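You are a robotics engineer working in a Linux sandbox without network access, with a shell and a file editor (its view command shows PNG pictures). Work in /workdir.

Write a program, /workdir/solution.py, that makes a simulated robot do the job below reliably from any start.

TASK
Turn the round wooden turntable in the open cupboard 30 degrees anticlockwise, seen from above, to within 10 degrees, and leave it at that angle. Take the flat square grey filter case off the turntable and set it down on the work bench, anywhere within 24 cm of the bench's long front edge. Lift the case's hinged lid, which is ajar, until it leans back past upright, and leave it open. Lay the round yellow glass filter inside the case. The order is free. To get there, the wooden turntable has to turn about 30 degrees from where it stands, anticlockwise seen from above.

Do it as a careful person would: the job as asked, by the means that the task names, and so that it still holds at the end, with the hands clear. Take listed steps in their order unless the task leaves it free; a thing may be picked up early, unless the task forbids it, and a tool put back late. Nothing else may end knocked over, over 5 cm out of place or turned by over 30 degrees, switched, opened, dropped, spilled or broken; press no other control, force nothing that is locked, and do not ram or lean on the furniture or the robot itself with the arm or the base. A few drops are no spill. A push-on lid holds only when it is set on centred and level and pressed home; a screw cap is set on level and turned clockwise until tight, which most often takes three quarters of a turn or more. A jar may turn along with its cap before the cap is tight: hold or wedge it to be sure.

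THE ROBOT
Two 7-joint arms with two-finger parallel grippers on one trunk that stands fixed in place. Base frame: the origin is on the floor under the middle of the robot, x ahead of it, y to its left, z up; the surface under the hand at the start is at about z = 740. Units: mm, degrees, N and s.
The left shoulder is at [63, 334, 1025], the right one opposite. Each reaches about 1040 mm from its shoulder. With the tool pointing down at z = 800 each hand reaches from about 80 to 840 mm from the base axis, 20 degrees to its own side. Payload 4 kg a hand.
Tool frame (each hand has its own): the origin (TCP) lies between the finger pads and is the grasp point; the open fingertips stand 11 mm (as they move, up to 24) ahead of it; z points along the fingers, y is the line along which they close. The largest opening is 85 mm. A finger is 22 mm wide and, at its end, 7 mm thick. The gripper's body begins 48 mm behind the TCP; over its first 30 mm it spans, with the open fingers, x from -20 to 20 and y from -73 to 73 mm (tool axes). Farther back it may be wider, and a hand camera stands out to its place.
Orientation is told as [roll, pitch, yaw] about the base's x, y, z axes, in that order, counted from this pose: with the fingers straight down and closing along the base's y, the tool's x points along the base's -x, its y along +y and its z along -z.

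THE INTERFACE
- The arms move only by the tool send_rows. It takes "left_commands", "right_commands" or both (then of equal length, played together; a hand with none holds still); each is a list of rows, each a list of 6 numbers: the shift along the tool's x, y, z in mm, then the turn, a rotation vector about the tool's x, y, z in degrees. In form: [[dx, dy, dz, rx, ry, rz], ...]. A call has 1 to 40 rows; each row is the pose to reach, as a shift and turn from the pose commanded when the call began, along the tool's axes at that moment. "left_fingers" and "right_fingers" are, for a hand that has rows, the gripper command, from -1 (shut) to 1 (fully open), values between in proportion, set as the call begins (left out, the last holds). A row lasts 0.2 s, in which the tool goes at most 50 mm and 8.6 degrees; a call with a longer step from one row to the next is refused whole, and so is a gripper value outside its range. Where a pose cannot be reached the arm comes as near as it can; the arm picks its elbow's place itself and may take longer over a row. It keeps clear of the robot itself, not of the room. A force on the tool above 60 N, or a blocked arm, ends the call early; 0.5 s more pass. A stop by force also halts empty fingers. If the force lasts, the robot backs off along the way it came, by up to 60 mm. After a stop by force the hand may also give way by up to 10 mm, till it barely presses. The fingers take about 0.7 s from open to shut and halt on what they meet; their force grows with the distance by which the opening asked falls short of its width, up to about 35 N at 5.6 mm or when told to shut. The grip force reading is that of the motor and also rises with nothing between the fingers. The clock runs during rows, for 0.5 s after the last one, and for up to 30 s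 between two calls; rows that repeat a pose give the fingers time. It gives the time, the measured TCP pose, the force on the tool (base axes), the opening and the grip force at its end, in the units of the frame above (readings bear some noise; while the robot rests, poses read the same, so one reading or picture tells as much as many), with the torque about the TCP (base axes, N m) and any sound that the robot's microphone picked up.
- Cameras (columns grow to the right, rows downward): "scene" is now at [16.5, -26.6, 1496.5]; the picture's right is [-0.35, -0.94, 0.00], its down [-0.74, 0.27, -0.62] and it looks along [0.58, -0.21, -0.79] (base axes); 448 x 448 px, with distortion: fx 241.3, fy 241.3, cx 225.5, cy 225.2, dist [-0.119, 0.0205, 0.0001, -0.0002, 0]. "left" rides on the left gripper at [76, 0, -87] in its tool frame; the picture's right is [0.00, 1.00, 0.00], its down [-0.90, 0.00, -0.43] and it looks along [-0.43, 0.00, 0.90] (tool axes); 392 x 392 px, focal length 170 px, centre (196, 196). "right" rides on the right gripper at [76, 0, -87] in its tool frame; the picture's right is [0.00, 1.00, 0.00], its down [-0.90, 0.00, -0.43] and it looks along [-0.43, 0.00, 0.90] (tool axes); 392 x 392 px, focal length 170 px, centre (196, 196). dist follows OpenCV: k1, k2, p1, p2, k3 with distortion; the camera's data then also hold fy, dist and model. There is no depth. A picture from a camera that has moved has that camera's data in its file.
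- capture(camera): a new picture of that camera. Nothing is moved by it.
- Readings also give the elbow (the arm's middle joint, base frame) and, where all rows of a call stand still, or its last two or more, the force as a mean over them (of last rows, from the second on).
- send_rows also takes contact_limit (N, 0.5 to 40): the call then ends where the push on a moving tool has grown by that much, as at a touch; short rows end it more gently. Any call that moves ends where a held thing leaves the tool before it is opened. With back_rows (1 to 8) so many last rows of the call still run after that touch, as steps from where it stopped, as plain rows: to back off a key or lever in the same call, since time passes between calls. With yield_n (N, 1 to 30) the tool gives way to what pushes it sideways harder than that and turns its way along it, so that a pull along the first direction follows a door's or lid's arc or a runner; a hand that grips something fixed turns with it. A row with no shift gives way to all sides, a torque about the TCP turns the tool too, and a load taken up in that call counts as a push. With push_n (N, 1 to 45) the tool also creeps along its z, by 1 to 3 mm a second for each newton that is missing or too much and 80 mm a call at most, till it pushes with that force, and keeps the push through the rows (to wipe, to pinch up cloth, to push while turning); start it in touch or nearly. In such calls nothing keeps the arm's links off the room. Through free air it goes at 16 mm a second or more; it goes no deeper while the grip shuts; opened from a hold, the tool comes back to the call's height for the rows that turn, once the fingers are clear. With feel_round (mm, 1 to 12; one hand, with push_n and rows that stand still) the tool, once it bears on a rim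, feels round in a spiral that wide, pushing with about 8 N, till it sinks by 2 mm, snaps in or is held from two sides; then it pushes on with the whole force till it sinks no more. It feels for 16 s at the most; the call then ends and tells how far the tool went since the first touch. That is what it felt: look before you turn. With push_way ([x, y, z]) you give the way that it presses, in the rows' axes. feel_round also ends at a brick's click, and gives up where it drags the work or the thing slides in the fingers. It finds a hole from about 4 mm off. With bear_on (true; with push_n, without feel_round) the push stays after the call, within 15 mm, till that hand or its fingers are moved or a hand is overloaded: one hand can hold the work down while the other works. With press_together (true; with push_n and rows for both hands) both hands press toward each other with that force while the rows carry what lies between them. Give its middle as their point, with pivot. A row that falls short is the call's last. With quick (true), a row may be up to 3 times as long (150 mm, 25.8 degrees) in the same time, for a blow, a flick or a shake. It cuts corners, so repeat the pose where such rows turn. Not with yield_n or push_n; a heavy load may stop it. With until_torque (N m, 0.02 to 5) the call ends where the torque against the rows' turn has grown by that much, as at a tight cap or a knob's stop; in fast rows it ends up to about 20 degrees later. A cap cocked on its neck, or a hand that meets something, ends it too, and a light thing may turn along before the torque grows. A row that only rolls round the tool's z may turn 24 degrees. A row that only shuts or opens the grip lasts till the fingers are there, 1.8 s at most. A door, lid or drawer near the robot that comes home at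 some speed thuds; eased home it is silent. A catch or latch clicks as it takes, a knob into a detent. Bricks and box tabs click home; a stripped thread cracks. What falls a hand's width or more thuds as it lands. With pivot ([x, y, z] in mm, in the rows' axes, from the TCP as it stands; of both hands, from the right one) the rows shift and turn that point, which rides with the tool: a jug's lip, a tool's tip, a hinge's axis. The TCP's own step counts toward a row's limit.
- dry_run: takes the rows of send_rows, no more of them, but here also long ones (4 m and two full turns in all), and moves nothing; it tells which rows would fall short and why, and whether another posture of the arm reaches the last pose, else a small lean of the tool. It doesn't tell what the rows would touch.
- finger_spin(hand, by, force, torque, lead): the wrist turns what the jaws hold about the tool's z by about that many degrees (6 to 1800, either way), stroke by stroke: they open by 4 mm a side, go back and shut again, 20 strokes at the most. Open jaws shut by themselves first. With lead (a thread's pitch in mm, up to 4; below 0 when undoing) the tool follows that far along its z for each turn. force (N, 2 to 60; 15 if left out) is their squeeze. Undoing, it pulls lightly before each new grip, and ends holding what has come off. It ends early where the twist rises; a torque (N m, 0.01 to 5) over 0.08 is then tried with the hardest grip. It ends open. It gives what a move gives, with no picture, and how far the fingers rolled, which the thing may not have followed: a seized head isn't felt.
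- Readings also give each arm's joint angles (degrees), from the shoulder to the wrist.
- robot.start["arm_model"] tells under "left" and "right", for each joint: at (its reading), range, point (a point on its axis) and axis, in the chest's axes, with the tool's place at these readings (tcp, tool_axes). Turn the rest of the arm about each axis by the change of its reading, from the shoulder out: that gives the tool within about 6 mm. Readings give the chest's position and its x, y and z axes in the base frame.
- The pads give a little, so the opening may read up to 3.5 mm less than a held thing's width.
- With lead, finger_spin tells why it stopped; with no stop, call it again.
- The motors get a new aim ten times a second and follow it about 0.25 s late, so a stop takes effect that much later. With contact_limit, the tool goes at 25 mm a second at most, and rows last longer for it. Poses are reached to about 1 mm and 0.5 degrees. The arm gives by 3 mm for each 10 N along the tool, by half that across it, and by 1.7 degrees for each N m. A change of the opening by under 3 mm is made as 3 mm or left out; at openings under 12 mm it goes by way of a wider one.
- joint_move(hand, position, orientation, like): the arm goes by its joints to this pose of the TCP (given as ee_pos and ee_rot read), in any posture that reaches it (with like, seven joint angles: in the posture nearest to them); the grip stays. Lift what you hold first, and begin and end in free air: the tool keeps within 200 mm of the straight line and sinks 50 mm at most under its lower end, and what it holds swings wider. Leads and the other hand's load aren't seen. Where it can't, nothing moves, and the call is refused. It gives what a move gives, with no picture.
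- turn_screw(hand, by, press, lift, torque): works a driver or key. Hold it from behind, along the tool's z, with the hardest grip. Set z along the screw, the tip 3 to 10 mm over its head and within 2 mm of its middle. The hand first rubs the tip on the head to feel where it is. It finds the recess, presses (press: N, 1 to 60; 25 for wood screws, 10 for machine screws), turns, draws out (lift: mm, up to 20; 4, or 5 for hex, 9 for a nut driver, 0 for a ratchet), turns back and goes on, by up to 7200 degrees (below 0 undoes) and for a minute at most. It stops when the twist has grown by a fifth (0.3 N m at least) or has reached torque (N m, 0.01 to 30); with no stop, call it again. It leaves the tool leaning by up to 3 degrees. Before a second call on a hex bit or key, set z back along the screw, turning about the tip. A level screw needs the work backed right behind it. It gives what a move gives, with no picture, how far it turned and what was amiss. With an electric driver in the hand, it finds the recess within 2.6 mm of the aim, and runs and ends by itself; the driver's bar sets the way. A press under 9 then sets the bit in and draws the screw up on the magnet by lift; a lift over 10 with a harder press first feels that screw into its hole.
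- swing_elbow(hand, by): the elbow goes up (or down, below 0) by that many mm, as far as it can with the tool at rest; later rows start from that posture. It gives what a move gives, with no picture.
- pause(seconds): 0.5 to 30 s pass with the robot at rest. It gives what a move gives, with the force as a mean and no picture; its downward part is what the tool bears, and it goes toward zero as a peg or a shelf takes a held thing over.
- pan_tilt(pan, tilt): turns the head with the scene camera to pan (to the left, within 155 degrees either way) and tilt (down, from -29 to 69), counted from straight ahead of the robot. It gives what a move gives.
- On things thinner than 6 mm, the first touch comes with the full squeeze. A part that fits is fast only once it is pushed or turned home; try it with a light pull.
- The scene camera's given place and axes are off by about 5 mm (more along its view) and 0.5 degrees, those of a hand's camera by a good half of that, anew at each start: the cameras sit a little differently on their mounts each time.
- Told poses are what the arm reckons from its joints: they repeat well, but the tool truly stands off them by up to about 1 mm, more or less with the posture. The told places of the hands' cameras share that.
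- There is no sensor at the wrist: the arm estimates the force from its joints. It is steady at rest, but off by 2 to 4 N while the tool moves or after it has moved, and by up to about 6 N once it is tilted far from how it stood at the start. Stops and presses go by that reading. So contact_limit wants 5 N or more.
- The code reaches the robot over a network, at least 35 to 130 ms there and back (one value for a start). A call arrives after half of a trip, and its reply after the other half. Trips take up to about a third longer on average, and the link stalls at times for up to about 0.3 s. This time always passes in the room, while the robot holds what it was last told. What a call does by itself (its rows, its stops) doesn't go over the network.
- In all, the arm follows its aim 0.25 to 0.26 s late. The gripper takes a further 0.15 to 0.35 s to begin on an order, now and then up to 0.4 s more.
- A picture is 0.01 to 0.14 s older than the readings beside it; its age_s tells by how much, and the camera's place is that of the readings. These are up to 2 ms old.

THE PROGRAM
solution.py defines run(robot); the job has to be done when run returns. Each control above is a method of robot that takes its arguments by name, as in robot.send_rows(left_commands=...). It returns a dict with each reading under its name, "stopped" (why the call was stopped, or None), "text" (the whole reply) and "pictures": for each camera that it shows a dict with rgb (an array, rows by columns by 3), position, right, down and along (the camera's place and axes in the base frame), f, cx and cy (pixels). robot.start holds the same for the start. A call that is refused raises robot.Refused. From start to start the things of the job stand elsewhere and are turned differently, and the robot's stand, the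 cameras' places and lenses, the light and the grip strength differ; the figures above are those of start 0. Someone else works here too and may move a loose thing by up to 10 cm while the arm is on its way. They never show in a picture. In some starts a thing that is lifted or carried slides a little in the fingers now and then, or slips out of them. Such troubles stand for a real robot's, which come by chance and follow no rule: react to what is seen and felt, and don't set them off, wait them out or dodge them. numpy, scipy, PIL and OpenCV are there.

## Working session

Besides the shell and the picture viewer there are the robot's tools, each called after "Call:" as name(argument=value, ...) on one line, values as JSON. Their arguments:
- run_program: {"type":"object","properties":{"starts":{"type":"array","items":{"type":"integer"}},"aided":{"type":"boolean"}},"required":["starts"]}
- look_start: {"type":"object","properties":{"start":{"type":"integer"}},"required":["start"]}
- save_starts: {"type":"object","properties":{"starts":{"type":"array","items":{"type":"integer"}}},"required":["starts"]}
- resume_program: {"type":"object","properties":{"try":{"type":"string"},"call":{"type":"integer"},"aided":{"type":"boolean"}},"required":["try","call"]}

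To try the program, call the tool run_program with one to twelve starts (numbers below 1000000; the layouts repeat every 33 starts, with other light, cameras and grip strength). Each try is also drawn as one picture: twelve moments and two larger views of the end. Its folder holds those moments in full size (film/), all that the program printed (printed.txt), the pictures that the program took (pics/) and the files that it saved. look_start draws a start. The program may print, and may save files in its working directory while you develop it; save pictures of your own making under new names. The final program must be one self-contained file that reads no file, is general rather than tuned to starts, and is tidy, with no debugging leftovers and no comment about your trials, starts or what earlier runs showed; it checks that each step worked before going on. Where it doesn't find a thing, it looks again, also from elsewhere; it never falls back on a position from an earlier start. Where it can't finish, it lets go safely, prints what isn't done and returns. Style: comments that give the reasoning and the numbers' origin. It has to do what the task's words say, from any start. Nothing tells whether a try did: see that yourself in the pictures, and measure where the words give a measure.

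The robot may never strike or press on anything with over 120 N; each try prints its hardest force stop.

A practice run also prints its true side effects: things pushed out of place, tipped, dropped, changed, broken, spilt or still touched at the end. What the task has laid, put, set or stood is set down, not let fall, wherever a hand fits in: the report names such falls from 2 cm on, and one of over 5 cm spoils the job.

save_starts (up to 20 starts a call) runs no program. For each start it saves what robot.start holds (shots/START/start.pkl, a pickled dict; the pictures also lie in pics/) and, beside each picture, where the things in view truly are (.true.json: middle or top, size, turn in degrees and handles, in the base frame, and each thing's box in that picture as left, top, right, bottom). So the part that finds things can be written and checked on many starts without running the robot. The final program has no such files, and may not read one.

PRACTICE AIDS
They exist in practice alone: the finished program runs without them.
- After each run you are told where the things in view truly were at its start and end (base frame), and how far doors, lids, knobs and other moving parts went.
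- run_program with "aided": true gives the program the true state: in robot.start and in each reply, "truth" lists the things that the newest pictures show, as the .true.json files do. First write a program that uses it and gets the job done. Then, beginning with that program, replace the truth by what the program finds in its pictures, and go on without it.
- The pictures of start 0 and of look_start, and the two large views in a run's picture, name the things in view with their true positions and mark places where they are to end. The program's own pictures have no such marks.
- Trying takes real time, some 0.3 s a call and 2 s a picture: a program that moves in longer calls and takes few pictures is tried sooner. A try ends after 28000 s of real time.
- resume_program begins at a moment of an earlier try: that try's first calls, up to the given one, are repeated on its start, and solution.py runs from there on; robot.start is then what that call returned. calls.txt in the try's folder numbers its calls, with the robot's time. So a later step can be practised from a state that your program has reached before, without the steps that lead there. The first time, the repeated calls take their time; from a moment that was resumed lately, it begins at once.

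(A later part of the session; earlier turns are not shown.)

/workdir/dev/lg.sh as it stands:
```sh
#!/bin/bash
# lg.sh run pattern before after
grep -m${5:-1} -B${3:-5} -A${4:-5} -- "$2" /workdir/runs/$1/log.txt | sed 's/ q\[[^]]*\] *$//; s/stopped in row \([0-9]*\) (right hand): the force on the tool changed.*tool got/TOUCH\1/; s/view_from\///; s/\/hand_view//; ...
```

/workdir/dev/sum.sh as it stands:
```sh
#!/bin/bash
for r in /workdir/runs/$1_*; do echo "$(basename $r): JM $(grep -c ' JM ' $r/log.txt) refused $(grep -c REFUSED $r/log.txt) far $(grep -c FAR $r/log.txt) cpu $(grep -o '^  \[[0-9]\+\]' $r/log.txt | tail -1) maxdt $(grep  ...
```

Call:
run_program(starts=[40,48,80,82,89,97])

```text
start 40: the program ran to its end; ended at 285 s after 126 calls; force stops 0; side effects: none; picture: runs/020_start40/film.png
truly, at the start (base frame, mm): wooden turntable middle [910.0, -240.0, 973.0], turned to -0.0 degrees (shut 0.0, open 360.0); grey filter case middle [834.0, -135.0, 990.0], turned -135.0 degrees; bench front strip top [315.0, -50.0, 740.0], turned -90.0 degrees; grey filter case lid middle [838.0, -138.0, 1020.0], turned to 24.6 degrees (shut 0.0, open 125.0); yellow filter middle [346.0, 39.0, 743.0], turned 44.0 degrees; grey filter case top [835.0, -135.0, 986.0], turned -135.0 degrees; cupboard wing latch middle [540.0, -595.0, 1172.0], turned to 90.0 degrees (shut 0.0, open 90.0); wide-angle lens front cap middle [482.0, 18.0, 841.0], turned -70.0 degrees; wide-angle lens focus ring middle [482.0, 18.0, 804.0], turned to 0.0 degrees (shut 0.0, open 120.0); right cupboard door middle [646.0, -505.0, 990.0], turned to 128.0 degrees (shut 0.0, open 128.0); wide-angle lens middle [482.0, 18.0, 792.0], turned -70.0 degrees; reportage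 lens front cap middle [572.0, -50.0, 829.0], turned -82.0 degrees
truly, at the end (base frame, mm): wooden turntable middle [910.0, -240.0, 973.0], turned to 29.7 degrees (shut 0.0, open 360.0); grey filter case middle [332.0, -258.0, 747.0], turned -179.0 degrees; bench front strip top [315.0, -50.0, 740.0], turned -90.0 degrees; grey filter case lid middle [333.0, -331.0, 798.0], turned to 118.1 degrees (shut 0.0, open 125.0); yellow filter middle [334.0, -260.0, 747.0], turned 45.0 degrees; grey filter case top [332.0, -259.0, 743.0], turned -179.0 degrees; ultra-wide lens front cap middle [480.0, -120.0, 799.0], turned -115.0 degrees; ultra-wide lens focus ring middle [480.0, -120.0, 787.0], turned to 0.0 degrees (shut 0.0, open 120.0); ultra-wide lens middle [480.0, -120.0, 771.0], turned -115.0 degrees; ultra-wide lens aperture ring middle [480.0, -120.0, 760.0], turned to 0.0 degrees (shut 0.0, open 51.0); wide-angle lens front cap middle [482.0, 18.0, 841.0], turned -70.0 degrees; reportage lens front cap middle [572.0, -50.0, 829.0], turned -82.0 degrees; wide-angle lens focus ring middle [482.0, 18.0, 804.0], turned to 0.0 degrees (shut 0.0, open 120.0); wide-angle lens middle [482.0, 18.0, 792.0], turned -70.0 degrees; reportage lens focus ring middle [572.0, -50.0, 799.0], turned to 0.0 degrees (shut 0.0, open 120.0); reportage lens middle [572.0, -50.0, 786.0], turned -82.0 degrees
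truly, parts that move: wooden turntable turns from 0 (shut) to 360 (open) degrees: -0 at the start, -0 to 29.7 on the way, 29.7 at the end; grey filter case lid turns from 0 (shut) to 125 (open) degrees: 24.6 at the start, 23.5 to 118.2 on the way, 118.1 at the end; cupboard wing latch turns from 0 (shut) to 90 (open) degrees: 90 at the start, 90 to 90 on the way, 90 at the end; wide-angle lens focus ring turns from 0 (shut) to 120 (open) degrees: 0 at the start, 0 to 0 on the way, 0 at the end; right cupboard door turns from 0 (shut) to 128 (open) degrees: 128 at the start, 128 to 128 on the way, 128 at the end; ultra-wide lens focus ring turns from 0 (shut) to 120 (open) degrees: 0 at the start, 0 to 0 on the way, 0 at the end; ultra-wide lens aperture ring turns from 0 (shut) to 51 (open) degrees: 0 at the start, 0 to 0 on the way, 0 at the end; reportage lens focus ring turns from 0 (shut) to 120 (open) degrees: 0 at the start, 0 to 0 on the way, 0 at the end
opening the lid: the opening reads 0.0 mm, which is not the lid
Done: turntable at 30 degrees, lid at 120 degrees.

start 48: the program ran to its end; ended at 240 s after 103 calls; force stops 0; side effects: none; picture: runs/020_start48/film.png
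truly, at the start (base frame, mm): wooden turntable middle [910.0, -190.0, 973.0], turned to -0.0 degrees (shut 0.0, open 360.0); grey filter case middle [854.0, -118.0, 990.0], turned -72.0 degrees; bench front strip top [315.0, 0.0, 740.0], turned -90.0 degrees; grey filter case lid middle [859.0, -117.0, 1020.0], turned to 24.6 degrees (shut 0.0, open 125.0); yellow filter middle [321.0, 82.0, 743.0], turned -117.0 degrees; grey filter case top [855.0, -118.0, 986.0], turned -72.0 degrees; wide-angle lens front cap middle [482.0, 68.0, 841.0], turned -70.0 degrees; wide-angle lens focus ring middle [482.0, 68.0, 804.0], turned to 0.0 degrees (shut 0.0, open 120.0); cupboard wing latch middle [540.0, -545.0, 1172.0], turned to 90.0 degrees (shut 0.0, open 90.0); wide-angle lens middle [482.0, 68.0, 792.0], turned -70.0 degrees; reportage lens front cap middle [572.0, 0.0, 829.0], turned -82.0 degrees; ultra-wide lens front cap middle [480.0, -70.0, 799.0], turned -115.0 degrees
truly, at the end (base frame, mm): wooden turntable middle [910.0, -190.0, 973.0], turned to 29.4 degrees (shut 0.0, open 360.0); grey filter case middle [338.0, -257.0, 747.0], turned -180.0 degrees; bench front strip top [315.0, 0.0, 740.0], turned -90.0 degrees; grey filter case lid middle [339.0, -331.0, 797.0], turned to 118.6 degrees (shut 0.0, open 125.0); yellow filter middle [340.0, -256.0, 747.0], turned -117.0 degrees; grey filter case top [338.0, -258.0, 743.0], turned -180.0 degrees; ultra-wide lens front cap middle [480.0, -70.0, 799.0], turned -115.0 degrees; ultra-wide lens focus ring middle [480.0, -70.0, 787.0], turned to 0.0 degrees (shut 0.0, open 120.0); ultra-wide lens middle [480.0, -70.0, 771.0], turned -115.0 degrees; ultra-wide lens aperture ring middle [480.0, -70.0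, 760.0], turned to 0.0 degrees (shut 0.0, open 51.0); right cupboard door middle [646.0, -455.0, 990.0], turned to 128.0 degrees (shut 0.0, open 128.0); cupboard wing latch middle [540.0, -545.0, 1172.0], turned to 90.0 degrees (shut 0.0, open 90.0); wide-angle lens front cap middle [482.0, 68.0, 841.0], turned -70.0 degrees; reportage lens front cap middle [572.0, 0.0, 829.0], turned -82.0 degrees; wide-angle lens focus ring middle [482.0, 68.0, 804.0], turned to 0.0 degrees (shut 0.0, open 120.0); reportage lens focus ring middle [572.0, 0.0, 799.0], turned to 0.0 degrees (shut 0.0, open 120.0)
truly, parts that move: wooden turntable turns from 0 (shut) to 360 (open) degrees: -0 at the start, -0 to 29.4 on the way, 29.4 at the end; grey filter case lid turns from 0 (shut) to 125 (open) degrees: 24.6 at the start, 24.5 to 118.6 on the way, 118.6 at the end; wide-angle lens focus ring turns from 0 (shut) to 120 (open) degrees: 0 at the start, 0 to 0 on the way, 0 at the end; cupboard wing latch turns from 0 (shut) to 90 (open) degrees: 90 at the start, 90 to 90 on the way, 90 at the end; right cupboard door turns from 0 (shut) to 128 (open) degrees: 128 at the start, 128 to 128 on the way, 128 at the end; telephoto lens aperture ring turns from 0 (shut) to 51 (open) degrees: 0 at the start, 0 to 0 on the way, 0 at the end; telephoto lens focus ring turns from 0 (shut) to 120 (open) degrees: 0 at the start, 0 to 0 on the way, 0 at the end; ultra-wide lens focus ring turns from 0 (shut) to 120 (open) degrees: 0 at the start, 0 to 0 on the way, 0 at the end
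Done: turntable at 30 degrees, lid at 124 degrees.

start 80: the program ran to its end; ended at 295 s after 131 calls; force stops 0; side effects: none; picture: runs/020_start80/film.png
truly, at the start (base frame, mm): wooden turntable middle [910.0, -190.0, 973.0], turned to -0.0 degrees (shut 0.0, open 360.0); grey filter case middle [822.0, -103.0, 990.0], turned -81.0 degrees; bench front strip top [315.0, 0.0, 740.0], turned -90.0 degrees; grey filter case lid middle [827.0, -103.0, 1020.0], turned to 24.6 degrees (shut 0.0, open 125.0); yellow filter middle [327.0, 82.0, 743.0], turned -137.0 degrees; grey filter case top [823.0, -103.0, 986.0], turned -81.0 degrees; wide-angle lens front cap middle [482.0, 68.0, 841.0], turned -70.0 degrees; wide-angle lens focus ring middle [482.0, 68.0, 804.0], turned to 0.0 degrees (shut 0.0, open 120.0); wide-angle lens middle [482.0, 68.0, 792.0], turned -70.0 degrees; reportage lens front cap middle [572.0, 0.0, 829.0], turned -82.0 degrees; ultra-wide lens front cap middle [480.0, -70.0, 799.0], turned -115.0 degrees
truly, at the end (base frame, mm): wooden turntable middle [910.0, -190.0, 973.0], turned to 29.0 degrees (shut 0.0, open 360.0); grey filter case middle [339.0, -262.0, 747.0], turned 0.0 degrees; bench front strip top [315.0, 0.0, 740.0], turned -90.0 degrees; grey filter case lid middle [339.0, -189.0, 797.0], turned to 118.4 degrees (shut 0.0, open 125.0); yellow filter middle [340.0, -260.0, 747.0], turned -136.0 degrees; grey filter case top [339.0, -262.0, 743.0], turned 0.0 degrees; ultra-wide lens front cap middle [480.0, -70.0, 799.0], turned -115.0 degrees; ultra-wide lens focus ring middle [480.0, -70.0, 787.0], turned to 0.0 degrees (shut 0.0, open 120.0); ultra-wide lens middle [480.0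, -70.0, 771.0], turned -115.0 degrees; ultra-wide lens aperture ring middle [480.0, -70.0, 760.0], turned to 0.0 degrees (shut 0.0, open 51.0); right cupboard door middle [646.0, -455.0, 990.0], turned to 128.0 degrees (shut 0.0, open 128.0); wide-angle lens front cap middle [482.0, 68.0, 841.0], turned -70.0 degrees; reportage lens front cap middle [572.0, 0.0, 829.0], turned -82.0 degrees; wide-angle lens focus ring middle [482.0, 68.0, 804.0], turned to 0.0 degrees (shut 0.0, open 120.0); reportage lens focus ring middle [572.0, 0.0, 799.0], turned to 0.0 degrees (shut 0.0, open 120.0); wide-angle lens middle [482.0, 68.0, 792.0], turned -70.0 degrees
truly, parts that move: wooden turntable turns from 0 (shut) to 360 (open) degrees: -0 at the start, -0 to 29 on the way, 29 at the end; grey filter case lid turns from 0 (shut) to 125 (open) degrees: 24.6 at the start, 23.3 to 118.6 on the way, 118.4 at the end; wide-angle lens focus ring turns from 0 (shut) to 120 (open) degrees: 0 at the start, 0 to 0 on the way, 0 at the end; right cupboard door turns from 0 (shut) to 128 (open) degrees: 128 at the start, 128 to 128 on the way, 128 at the end; cupboard wing latch turns from 0 (shut) to 90 (open) degrees: 90 at the start, 90 to 90 on the way, 90 at the end; telephoto lens aperture ring turns from 0 (shut) to 51 (open) degrees: 0 at the start, 0 to 0 on the way, 0 at the end; portrait lens focus ring turns from 0 (shut) to 120 (open) degrees: 0 at the start, 0 to 0 on the way, 0 at the end; telephoto lens focus ring turns from 0 (shut) to 120 (open) degrees: 0 at the start, 0 to 0 on the way, 0 at the end
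opening the lid: the opening reads 0.0 mm, which is not the lid
Done: turntable at 29 degrees, lid at 122 degrees.

start 82: the program ran to its end; ended at 332 s after 137 calls; force stops 0; side effects: none; picture: runs/020_start82/film.png
truly, at the start (base frame, mm): wooden turntable middle [910.0, -190.0, 973.0], turned to -0.0 degrees (shut 0.0, open 360.0); grey filter case middle [832.0, -114.0, 990.0], turned 45.0 degrees; bench front strip top [315.0, 0.0, 740.0], turned -90.0 degrees; grey filter case lid middle [828.0, -110.0, 1020.0], turned to 24.6 degrees (shut 0.0, open 125.0); yellow filter middle [360.0, 55.0, 743.0], turned -128.0 degrees; grey filter case top [831.0, -113.0, 986.0], turned 45.0 degrees; wide-angle lens front cap middle [482.0, 68.0, 841.0], turned -70.0 degrees; cupboard wing latch middle [540.0, -545.0, 1172.0], turned to 90.0 degrees (shut 0.0, open 90.0); wide-angle lens focus ring middle [482.0, 68.0, 804.0], turned to 0.0 degrees (shut 0.0, open 120.0); wide-angle lens middle [482.0, 68.0, 792.0], turned -70.0 degrees; ultra-wide lens front cap middle [480.0, -70.0, 799.0], turned -115.0 degrees
truly, at the end (base frame, mm): wooden turntable middle [910.0, -190.0, 973.0], turned to 30.4 degrees (shut 0.0, open 360.0); grey filter case middle [339.0, -142.0, 747.0], turned -60.0 degrees; bench front strip top [315.0, 0.0, 740.0], turned -90.0 degrees; grey filter case lid middle [403.0, -106.0, 797.0], turned to 118.5 degrees (shut 0.0, open 125.0); yellow filter middle [340.0, -142.0, 747.0], turned -83.0 degrees; grey filter case top [340.0, -142.0, 743.0], turned -60.0 degrees; ultra-wide lens front cap middle [480.0, -70.0, 799.0], turned -115.0 degrees; ultra-wide lens focus ring middle [480.0, -70.0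, 787.0], turned to 0.0 degrees (shut 0.0, open 120.0); ultra-wide lens middle [480.0, -70.0, 771.0], turned -115.0 degrees; right cupboard door middle [646.0, -455.0, 990.0], turned to 128.0 degrees (shut 0.0, open 128.0); wide-angle lens front cap middle [482.0, 68.0, 841.0], turned -70.0 degrees; reportage lens front cap middle [572.0, 0.0, 829.0], turned -82.0 degrees; wide-angle lens focus ring middle [482.0, 68.0, 804.0], turned to 0.0 degrees (shut 0.0, open 120.0); reportage lens focus ring middle [572.0, 0.0, 799.0], turned to 0.0 degrees (shut 0.0, open 120.0); wide-angle lens middle [482.0, 68.0, 792.0], turned -70.0 degrees; reportage lens middle [572.0, 0.0, 786.0], turned -82.0 degrees
truly, parts that move: wooden turntable turns from 0 (shut) to 360 (open) degrees: -0 at the start, -14.2 to 30.4 on the way, 30.4 at the end; grey filter case lid turns from 0 (shut) to 125 (open) degrees: 24.6 at the start, 22.8 to 118.6 on the way, 118.5 at the end; cupboard wing latch turns from 0 (shut) to 90 (open) degrees: 90 at the start, 90 to 90 on the way, 90 at the end; wide-angle lens focus ring turns from 0 (shut) to 120 (open) degrees: 0 at the start, 0 to 0 on the way, 0 at the end; right cupboard door turns from 0 (shut) to 128 (open) degrees: 128 at the start, 128 to 128 on the way, 128 at the end; telephoto lens aperture ring turns from 0 (shut) to 51 (open) degrees: 0 at the start, 0 to 0 on the way, 0 at the end; telephoto lens focus ring turns from 0 (shut) to 120 (open) degrees: 0 at the start, 0 to 0 on the way, 0 at the end; portrait lens focus ring turns from 0 (shut) to 120 (open) degrees: 0 at the start, 0 to 0 on the way, 0 at the end
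Done: turntable at 30 degrees, lid at 119 degrees.

start 89: the program ran to its end; ended at 323 s after 64 calls; force stops 0; side effects: none; picture: runs/020_start89/film.png
truly, at the start (base frame, mm): wooden turntable middle [910.0, -190.0, 973.0], turned to -0.0 degrees (shut 0.0, open 360.0); grey filter case middle [848.0, -123.0, 990.0], turned -4.0 degrees; bench front strip top [315.0, 0.0, 740.0], turned -90.0 degrees; grey filter case lid middle [848.0, -118.0, 1020.0], turned to 24.6 degrees (shut 0.0, open 125.0); yellow filter middle [221.0, 22.0, 743.0], turned 168.0 degrees; grey filter case top [848.0, -122.0, 986.0], turned -4.0 degrees; wide-angle lens front cap middle [482.0, 68.0, 841.0], turned -70.0 degrees; cupboard wing latch middle [540.0, -545.0, 1172.0], turned to 90.0 degrees (shut 0.0, open 90.0); wide-angle lens focus ring middle [482.0, 68.0, 804.0], turned to 0.0 degrees (shut 0.0, open 120.0); wide-angle lens middle [482.0, 68.0, 792.0], turned -70.0 degrees; reportage lens front cap middle [572.0, 0.0, 829.0], turned -82.0 degrees
truly, at the end (base frame, mm): wooden turntable middle [910.0, -190.0, 973.0], turned to 29.7 degrees (shut 0.0, open 360.0); grey filter case middle [235.0, -354.0, 747.0], turned 46.0 degrees; bench front strip top [315.0, 0.0, 740.0], turned -90.0 degrees; grey filter case lid middle [234.0, -353.0, 770.0], turned to 16.3 degrees (shut 0.0, open 125.0); yellow filter middle [221.0, 22.0, 743.0], turned 168.0 degrees; grey filter case top [235.0, -354.0, 743.0], turned 46.0 degrees; ultra-wide lens front cap middle [480.0, -70.0, 799.0], turned -115.0 degrees; ultra-wide lens focus ring middle [480.0, -70.0, 787.0], turned to 0.0 degrees (shut 0.0, open 120.0); ultra-wide lens middle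 [480.0, -70.0, 771.0], turned -115.0 degrees; ultra-wide lens aperture ring middle [480.0, -70.0, 760.0], turned to 0.0 degrees (shut 0.0, open 51.0); right cupboard door middle [646.0, -455.0, 990.0], turned to 128.0 degrees (shut 0.0, open 128.0); wide-angle lens front cap middle [482.0, 68.0, 841.0], turned -70.0 degrees; reportage lens front cap middle [572.0, 0.0, 829.0], turned -82.0 degrees; wide-angle lens focus ring middle [482.0, 68.0, 804.0], turned to 0.0 degrees (shut 0.0, open 120.0); reportage lens focus ring middle [572.0, 0.0, 799.0], turned to 0.0 degrees (shut 0.0, open 120.0); wide-angle lens middle [482.0, 68.0, 792.0], turned -70.0 degrees
truly, parts that move: wooden turntable turns from 0 (shut) to 360 (open) degrees: -0 at the start, -0 to 29.7 on the way, 29.7 at the end; grey filter case lid turns from 0 (shut) to 125 (open) degrees: 24.6 at the start, 16.3 to 24.6 on the way, 16.3 at the end; cupboard wing latch turns from 0 (shut) to 90 (open) degrees: 90 at the start, 90 to 90 on the way, 90 at the end; wide-angle lens focus ring turns from 0 (shut) to 120 (open) degrees: 0 at the start, 0 to 0 on the way, 0 at the end; right cupboard door turns from 0 (shut) to 128 (open) degrees: 128 at the start, 128 to 128 on the way, 128 at the end; telephoto lens aperture ring turns from 0 (shut) to 51 (open) degrees: 0 at the start, 0 to 0 on the way, 0 at the end; portrait lens focus ring turns from 0 (shut) to 120 (open) degrees: 0 at the start, 0 to 0 on the way, 0 at the end; telephoto lens focus ring turns from 0 (shut) to 120 (open) degrees: 0 at the start, 0 to 0 on the way, 0 at the end
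setting the case on the bench: stopped (right hand): the held thing left the tool; the commanded pose is now the measured one
setting the case on the bench: there is no free place for the case
setting the case on the bench: there is no free place for the case
setting the case on the bench: there is no free place for the case
setting the case on the bench: there is no free place for the case
Not done: setting the case on the bench, opening the lid, laying the filter in the case

start 97: the program ran to its end; ended at 231 s after 99 calls; force stops 0; side effects: none; picture: runs/020_start97/film.png
truly, at the start (base frame, mm): wooden turntable middle [960.0, -190.0, 973.0], turned to -0.0 degrees (shut 0.0, open 360.0); grey filter case middle [896.0, -121.0, 990.0], turned -85.0 degrees; bench front strip top [365.0, 0.0, 740.0], turned -90.0 degrees; grey filter case lid middle [901.0, -121.0, 1020.0], turned to 24.6 degrees (shut 0.0, open 125.0); yellow filter middle [405.0, 62.0, 743.0], turned -3.0 degrees; grey filter case top [897.0, -121.0, 986.0], turned -85.0 degrees; wide-angle lens front cap middle [532.0, 68.0, 841.0], turned -70.0 degrees; wide-angle lens focus ring middle [532.0, 68.0, 804.0], turned to 0.0 degrees (shut 0.0, open 120.0); wide-angle lens middle [532.0, 68.0, 792.0], turned -70.0 degrees
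truly, at the end (base frame, mm): wooden turntable middle [960.0, -190.0, 973.0], turned to 29.1 degrees (shut 0.0, open 360.0); grey filter case middle [394.0, -261.0, 747.0], turned 0.0 degrees; bench front strip top [365.0, 0.0, 740.0], turned -90.0 degrees; grey filter case lid middle [394.0, -188.0, 797.0], turned to 118.8 degrees (shut 0.0, open 125.0); yellow filter middle [394.0, -259.0, 747.0], turned -3.0 degrees; grey filter case top [394.0, -261.0, 743.0], turned 0.0 degrees; ultra-wide lens front cap middle [530.0, -70.0, 799.0], turned -115.0 degrees; ultra-wide lens focus ring middle [530.0, -70.0, 787.0], turned to 0.0 degrees (shut 0.0, open 120.0); ultra-wide lens middle [530.0, -70.0, 771.0], turned -115.0 degrees; ultra-wide lens aperture ring middle [530.0, -70.0, 760.0], turned to 0.0 degrees (shut 0.0, open 51.0); right cupboard door middle [696.0, -455.0, 990.0], turned to 128.0 degrees (shut 0.0, open 128.0); wide-angle lens front cap middle [532.0, 68.0, 841.0], turned -70.0 degrees; reportage lens front cap middle [622.0, 0.0, 829.0], turned -82.0 degrees; wide-angle lens focus ring middle [532.0, 68.0, 804.0], turned to 0.0 degrees (shut 0.0, open 120.0); reportage lens focus ring middle [622.0, 0.0, 799.0], turned to 0.0 degrees (shut 0.0, open 120.0); wide-angle lens middle [532.0, 68.0, 792.0], turned -70.0 degrees
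truly, parts that move: wooden turntable turns from 0 (shut) to 360 (open) degrees: -0 at the start, -0 to 29.1 on the way, 29.1 at the end; grey filter case lid turns from 0 (shut) to 125 (open) degrees: 24.6 at the start, 23.2 to 118.8 on the way, 118.8 at the end; wide-angle lens focus ring turns from 0 (shut) to 120 (open) degrees: 0 at the start, 0 to 0 on the way, 0 at the end; cupboard wing latch turns from 0 (shut) to 90 (open) degrees: 90 at the start, 90 to 90 on the way, 90 at the end; right cupboard door turns from 0 (shut) to 128 (open) degrees: 128 at the start, 128 to 128 on the way, 128 at the end; telephoto lens aperture ring turns from 0 (shut) to 51 (open) degrees: 0 at the start, 0 to 0 on the way, 0 at the end; telephoto lens focus ring turns from 0 (shut) to 120 (open) degrees: 0 at the start, 0 to 0 on the way, 0 at the end; ultra-wide lens focus ring turns from 0 (shut) to 120 (open) degrees: 0 at the start, 0 to 0 on the way, 0 at the end
Done: turntable at 29 degrees, lid at 124 degrees.
```

```bash
cd /workdir && dev/sum.sh 020; dev/lg.sh 020_start40 'not the lid' 10 12 | grep -v JM; echo; dev/lg.sh 020_start80 'not the lid' 10 12 | grep -v JM; echo; dev/lg.sh 020_start89 'left the tool' 12 12
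```

```text
020_start40: JM 39 refused 0 far 0 cpu   [71] maxdt 18.4
020_start48: JM 39 refused 1 far 0 cpu   [54] maxdt 13.4
020_start80: JM 45 refused 0 far 0 cpu   [54] maxdt 14.8
020_start82: JM 57 refused 3 far 0 cpu   [103] maxdt 14.5
020_start89: JM 30 refused 0 far 1 cpu   [609] maxdt 92.7
020_start97: JM 38 refused 0 far 0 cpu   [43] maxdt 14.3
 [25] feel t121.1 [ 334.8 -157.3 829.7] gap 24.0 F[0.8, -0.5, 1]
 [25] travel t126.9 [ 366.2 -155.6 826.2] gap 24.0 F[2.2, -0.9, 3.6]
PIC 10 open_lid/confirm_case 
 [25] confirm_case Case([ 335.9 -262.7 740. ] f90.1 l24.8) 
 [25] feel t130.8 [ 365.9 -223.3 794.4] gap 24.0 F[0.5, -0.9, 3.5]
 [25] feel t132.2 [ 365.8 -223.1 794.3] gap 0.0 F[0.5, -0.9, 3.6]
 [25] feel t133.4 [ 365.8 -223.2 794.3] gap 24.0 F[0.4, -0.9, 3.5]
 [25] feel t135.0 [ 365.5 -154.5 825.7] gap 24.0 F[-0.2, -1.1, 4.2]
opening the lid: the opening reads 0.0 mm, which is not the lid
 [25] plan Plan([ 335.2 -157.6 829.4] z[-0. -0.6 -0.8] q[ 33. 49. -32. 102. -140. -80. 2.] sp33) 
 [25] feel t136.8 [ 366.5 -154.6 825.7] gap 84.8 F[-0.5, -0.3, 3.3]
 [25] travel t142.7 [ 335.6 -157.4 829.1] gap 84.8 F[-0.9, 0.9, 2.1]
PIC 11 fetch_case/find_case 
 [30] search_case Case([ 274.8 -261.2 740. ] f91.6 l24.2) 0.77 
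 [30] plan 
 [30] plan Plan([ 226.2 -149.2 817.8] z[ 0. -0.9 -0.5] q[ 52. 62. -29. 99. -148. -93. -11.] sp18) 
 [30] plan Plan([ 288.5 -225.3 836. ] z[-0. -0.9 -0.5] q[ 45. 55. -21. 107. -143. -86. -3.] sp18) 
 [30] plan Plan([ 387. -207. 790.1] z[ 0. 0. -1.] q[ -6. 37. -36. 123. -138. -33. -17.] sp5) 
 [31] plan Plan([ 365. -152.9 824.7] z[-0. -0.9 -0.4] q[ 44. 67. -23. 82. -137. -104. -85.] sp9) 

 [22] travel t128.1 [ 369.7 -367.2 825.5] gap 23.5 F[2.6, -2.1, -2.1]
PIC 10 open_lid/confirm_case 
 [23] confirm_case Case([ 337.9 -260.7 740. ] f-89.9 l25.0) 
 [23] feel t132.1 [ 368.9 -300.1 794.9] gap 23.5 F[3.2, -0.7, -1.5]
 [23] feel t133.4 [ 368.9 -300.2 795. ] gap 0.0 F[3.3, -0.6, -1.5]
 [23] feel t135.2 [ 368.9 -300.2 795. ] gap 24.1 F[3.3, -0.6, -1.5]
 [23] feel t136.8 [ 369.1 -368.3 825.9] gap 24.1 F[2.2, 0.6, -2.9]
opening the lid: the opening reads 0.0 mm, which is not the lid
 [23] plan Plan([ 338.3 -364.9 829.4] z[ 0. 0.6 -0.8] q[-70. 47. -44. 121. -5. 44. 125.] sp35) 
 [23] feel t138.6 [ 368.8 -368.2 825.9] gap 85.3 F[2.3, 0.5, -2.9]
 [23] travel t144.3 [ 337.7 -364.6 829.1] gap 85.3 F[0.7, 1, -0.6]
PIC 11 fetch_case/find_case 
 [28] search_case Case([ 408.1 -218.5 740. ] f-87.3 l24.0) 0.76 
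 [28] plan Plan([ 367.9 -333.9 817.8] z[-0. 0.9 -0.5] q[-66. 63. -39. 110. -14. 56. 138.] sp18) 
 [28] plan 
 [28] plan Plan([ 292.5 -294.7 836. ] z[-0. 0.9 -0.5] q[-73. 58. -39. 128. -17. 46. 144.] sp18) 
 [28] plan Plan([ 391. -313. 790.1] z[ 0. -0. -1.] q[-25. 36. -38. 126. 44. 31. 88.] sp7) 

 [119] confirm_case Case([ 824.2 -159.5 983. ] f-64.6 l24.5) 
 [119] feel t100.7 [ 811.2 -217. 1010.4] gap 2.7 F[0.9, -2, 0.7]
 [119] feel t102.1 [ 811.3 -216.8 1025.7] gap 2.7 F[0.5, -2.9, -0.7]
 [119] feel t105.2 [ 644.7 -216.5 1024.5] gap 2.7 F[1.3, -1.9, -1.1]
 [119] plan Plan([ 307. -484.8 836. ] z[-0.2 -0.8 -0.5] q[ 34. 51. 21. 128. -134. -51. 15.] sp18) 
 [] JM [ 562. -219. 999.] like [ 31. 10. 26. 128. -112. 12. 127.] off [ 2. 0. 3. 0. 1. 1. -0.] dt 3.0 
 [] JM [ 496. -265. 1027.] like [ 34. -2. 14. 133. -103. -17. 121.] off [ 5. -0. 5. 0. 0. -0. -0.] dt 2.2 
 [] JM [ 469. -283. 1010.] like [ 35. 2. 3. 133. -108. -37. 84.] off [ 8. 0. 8. 0. 0. 0. -0.] dt 2.6 
 [] JM [ 432. -303. 1013.] like [ 37. 5. -7. 133. -113. -56. 48.] off [2. 0. 2. 0. 0. 0. 0.] dt 2.6 
 [] JM [ 307. -485. 836.] like [ 34. 51. 21. 128. -134. -51. 15.] off [ 8. -17. -13. 5. 17. -6. 0.] dt 2.5 FAR
 [119] feel t119.2 [ 389. -391.8 896.7] gap 14.1 F[-2.8, 0, -0.3]
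 [119] feel t120.8 [ 368.8 -333.1 939.8] gap 14.1 F[-2.9, -0.4, 1.2]
setting the case on the bench: stopped (right hand): the held thing left the tool; the commanded pose is now the measured one
 [119] plan Plan([ 378.4 -491.5 829.4] z[ 0.4 0.5 -0.8] q[-72. 39. -18. 120. -40. 43. 143.] sp38) 
 [119] feel t122.4 [ 368.9 -333.3 939.6] gap 84.9 F[-2.8, -0.5, 1.2]
 [] JM [ 492. -393. 885.] like [ 7. 23. -7. 130. -98. -34. 56.] off [ 1. 0. 1. 0. 0. 0. -0.] dt 2.7 
 [] JM [ 481. -444. 880.] like [-33. 19. -17. 132. -67. 0. 90.] off [ 2. -0. 2. -0. 3. 0. -3.] dt 2.6 
 [] JM [ 359. -457. 885.] like [-73. 21. -23. 132. -44. 36. 127.] off [ 1. -0. 2. 0. -1. 0. 1.] dt 2.6 
 [] JM [ 378. -491. 829.] like [-72. 39. -18. 120. -40. 43. 143.] off [-1. 0. -1. -0. 1. -0. -1.] dt 1.6 
 [120] travel t131.9 [ 378.5 -491.2 828.9] gap 84.9 F[1.5, -2.4, 1]
PIC 7 fetch_case/find_case 
 [124] search_case Case([ 256.9 -373.9 740. ] f-44.3 l30.6) 0.41 
 [140] search_case Case([ 280.8 -398.2 740. ] f-44.9 l45.8) 0.36 
PIC 8 fetch_case/find_case 
 [145] search_case Case([ 257.7 -374.6 740. ] f-44.1 l30.9) 0.40 
```

View /workdir/runs/020_start89/film.png

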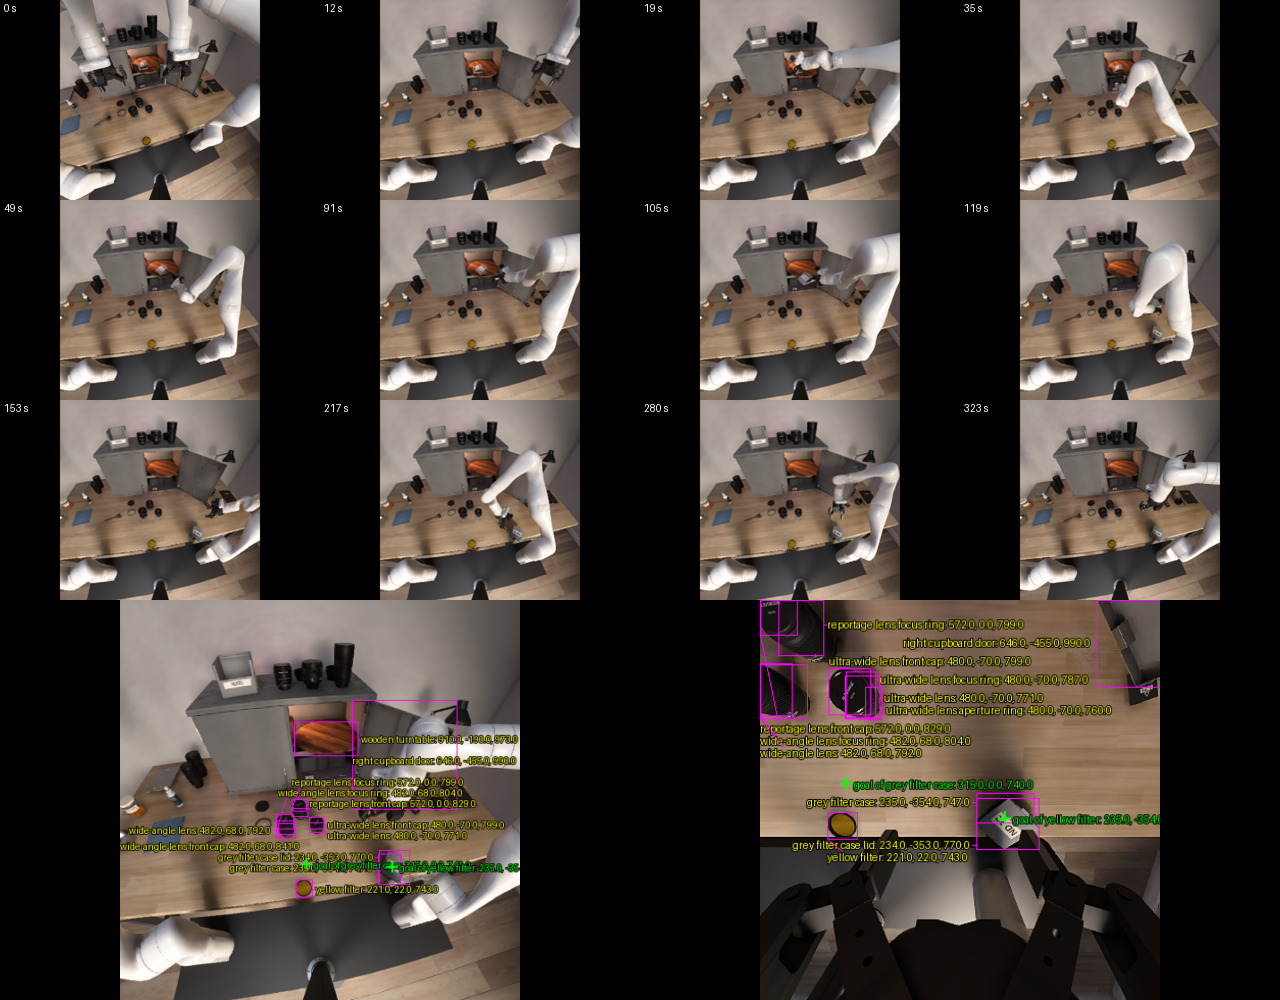

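```bash
cd /workdir && grep -h 'search_case\|^PIC' runs/020_start89/log.txt | sed -n '9,32p' | cut -c1-90 | sed 's/  */ /g'; grep -h REFUSED -B1 runs/020*/log.txt | sed 's/  */ /g; s/\.\([] ]\)/\1/g' | cut -c1-150; grep -l 'left the tool' runs/*/log.txt runs/*/printed.txt | tr '\n' ' '
```

```text
PIC 6 take_case/confirm_case/hand_view 
PIC 7 fetch_case/find_case/view_from/hand_view 
 [124] search_case Case([ 256.9 -373.9 740. ] f-44.3 l30.6) 0.41 
 [140] search_case Case([ 280.8 -398.2 740. ] f-44.9 l45.8) 0.36 
PIC 8 fetch_case/find_case/view_from/hand_view 
 [145] search_case Case([ 257.7 -374.6 740. ] f-44.1 l30.9) 0.40 
 [162] search_case Case([ 280.9 -398.7 740. ] f-45.0 l45.9) 0.35 
PIC 9 fetch_case/find_case/view_from/hand_view 
 [167] search_case Case([ 234.9 -354.8 740. ] f-43.9 l16.1) 0.67 
PIC 10 fetch_case/find_case/view_from/hand_view 
 [276] search_case Case([ 235. -354. 740.] f-44.0 l17.1) 0.73 
PIC 11 fetch_case/find_case/view_from/hand_view 
 [387] search_case Case([ 235.2 -354.1 740. ] f-44.0 l17.5) 0.75 
PIC 12 fetch_case/find_case/view_from/hand_view 
 [496] search_case Case([ 235.4 -354.2 740. ] f-43.8 l17.8) 0.74 
PIC 13 look_at_table/view_from/hand_view 
 [] JM [ 570 -172 972] like [ 16 15 4 122 -96 9 113] off [ 1 -0 1 0 -3 0 3] dt 3.6 
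 [] JM REFUSED [ 547 -228 1015] from [ 17 15 5 123 -99 9 116] like [ 38 9 11 127 -92 -25 92]
--
 [58] plan Plan([ 283.3 -132.7 836 ] z[ 0.4 -0.8 -0.5] q[ 73 53 -9 107 -139 -80 8] sp16) 
 [] JM REFUSED [ 494 -288 1065] from [ 38 26 43 119 -120 43 128] like [ 58 -16 55 139 -142 5 81]
 [] JM [ 533 -267 1045] like [ 67 -3 63 132 -107 5 95] off [-9 1 -8 -0 4 1 -5] dt 3.8 
 [] JM REFUSED [ 446 -350 989] from [ 59 -2 55 132 -102 5 90] like [ 73 4 50 136 -113 -37 62]
 [] JM REFUSED [ 477 -226 926] from [ 59 -2 55 132 -102 5 90] like [ 63 23 27 126 -120 -36 49]
runs/008_start12/log.txt runs/008_start7/log.txt runs/008_start9/log.txt runs/017_start48/log.txt runs/020_start89/log.txt runs/017_start48/printed.txt runs/020_start89/printed.txt 
```

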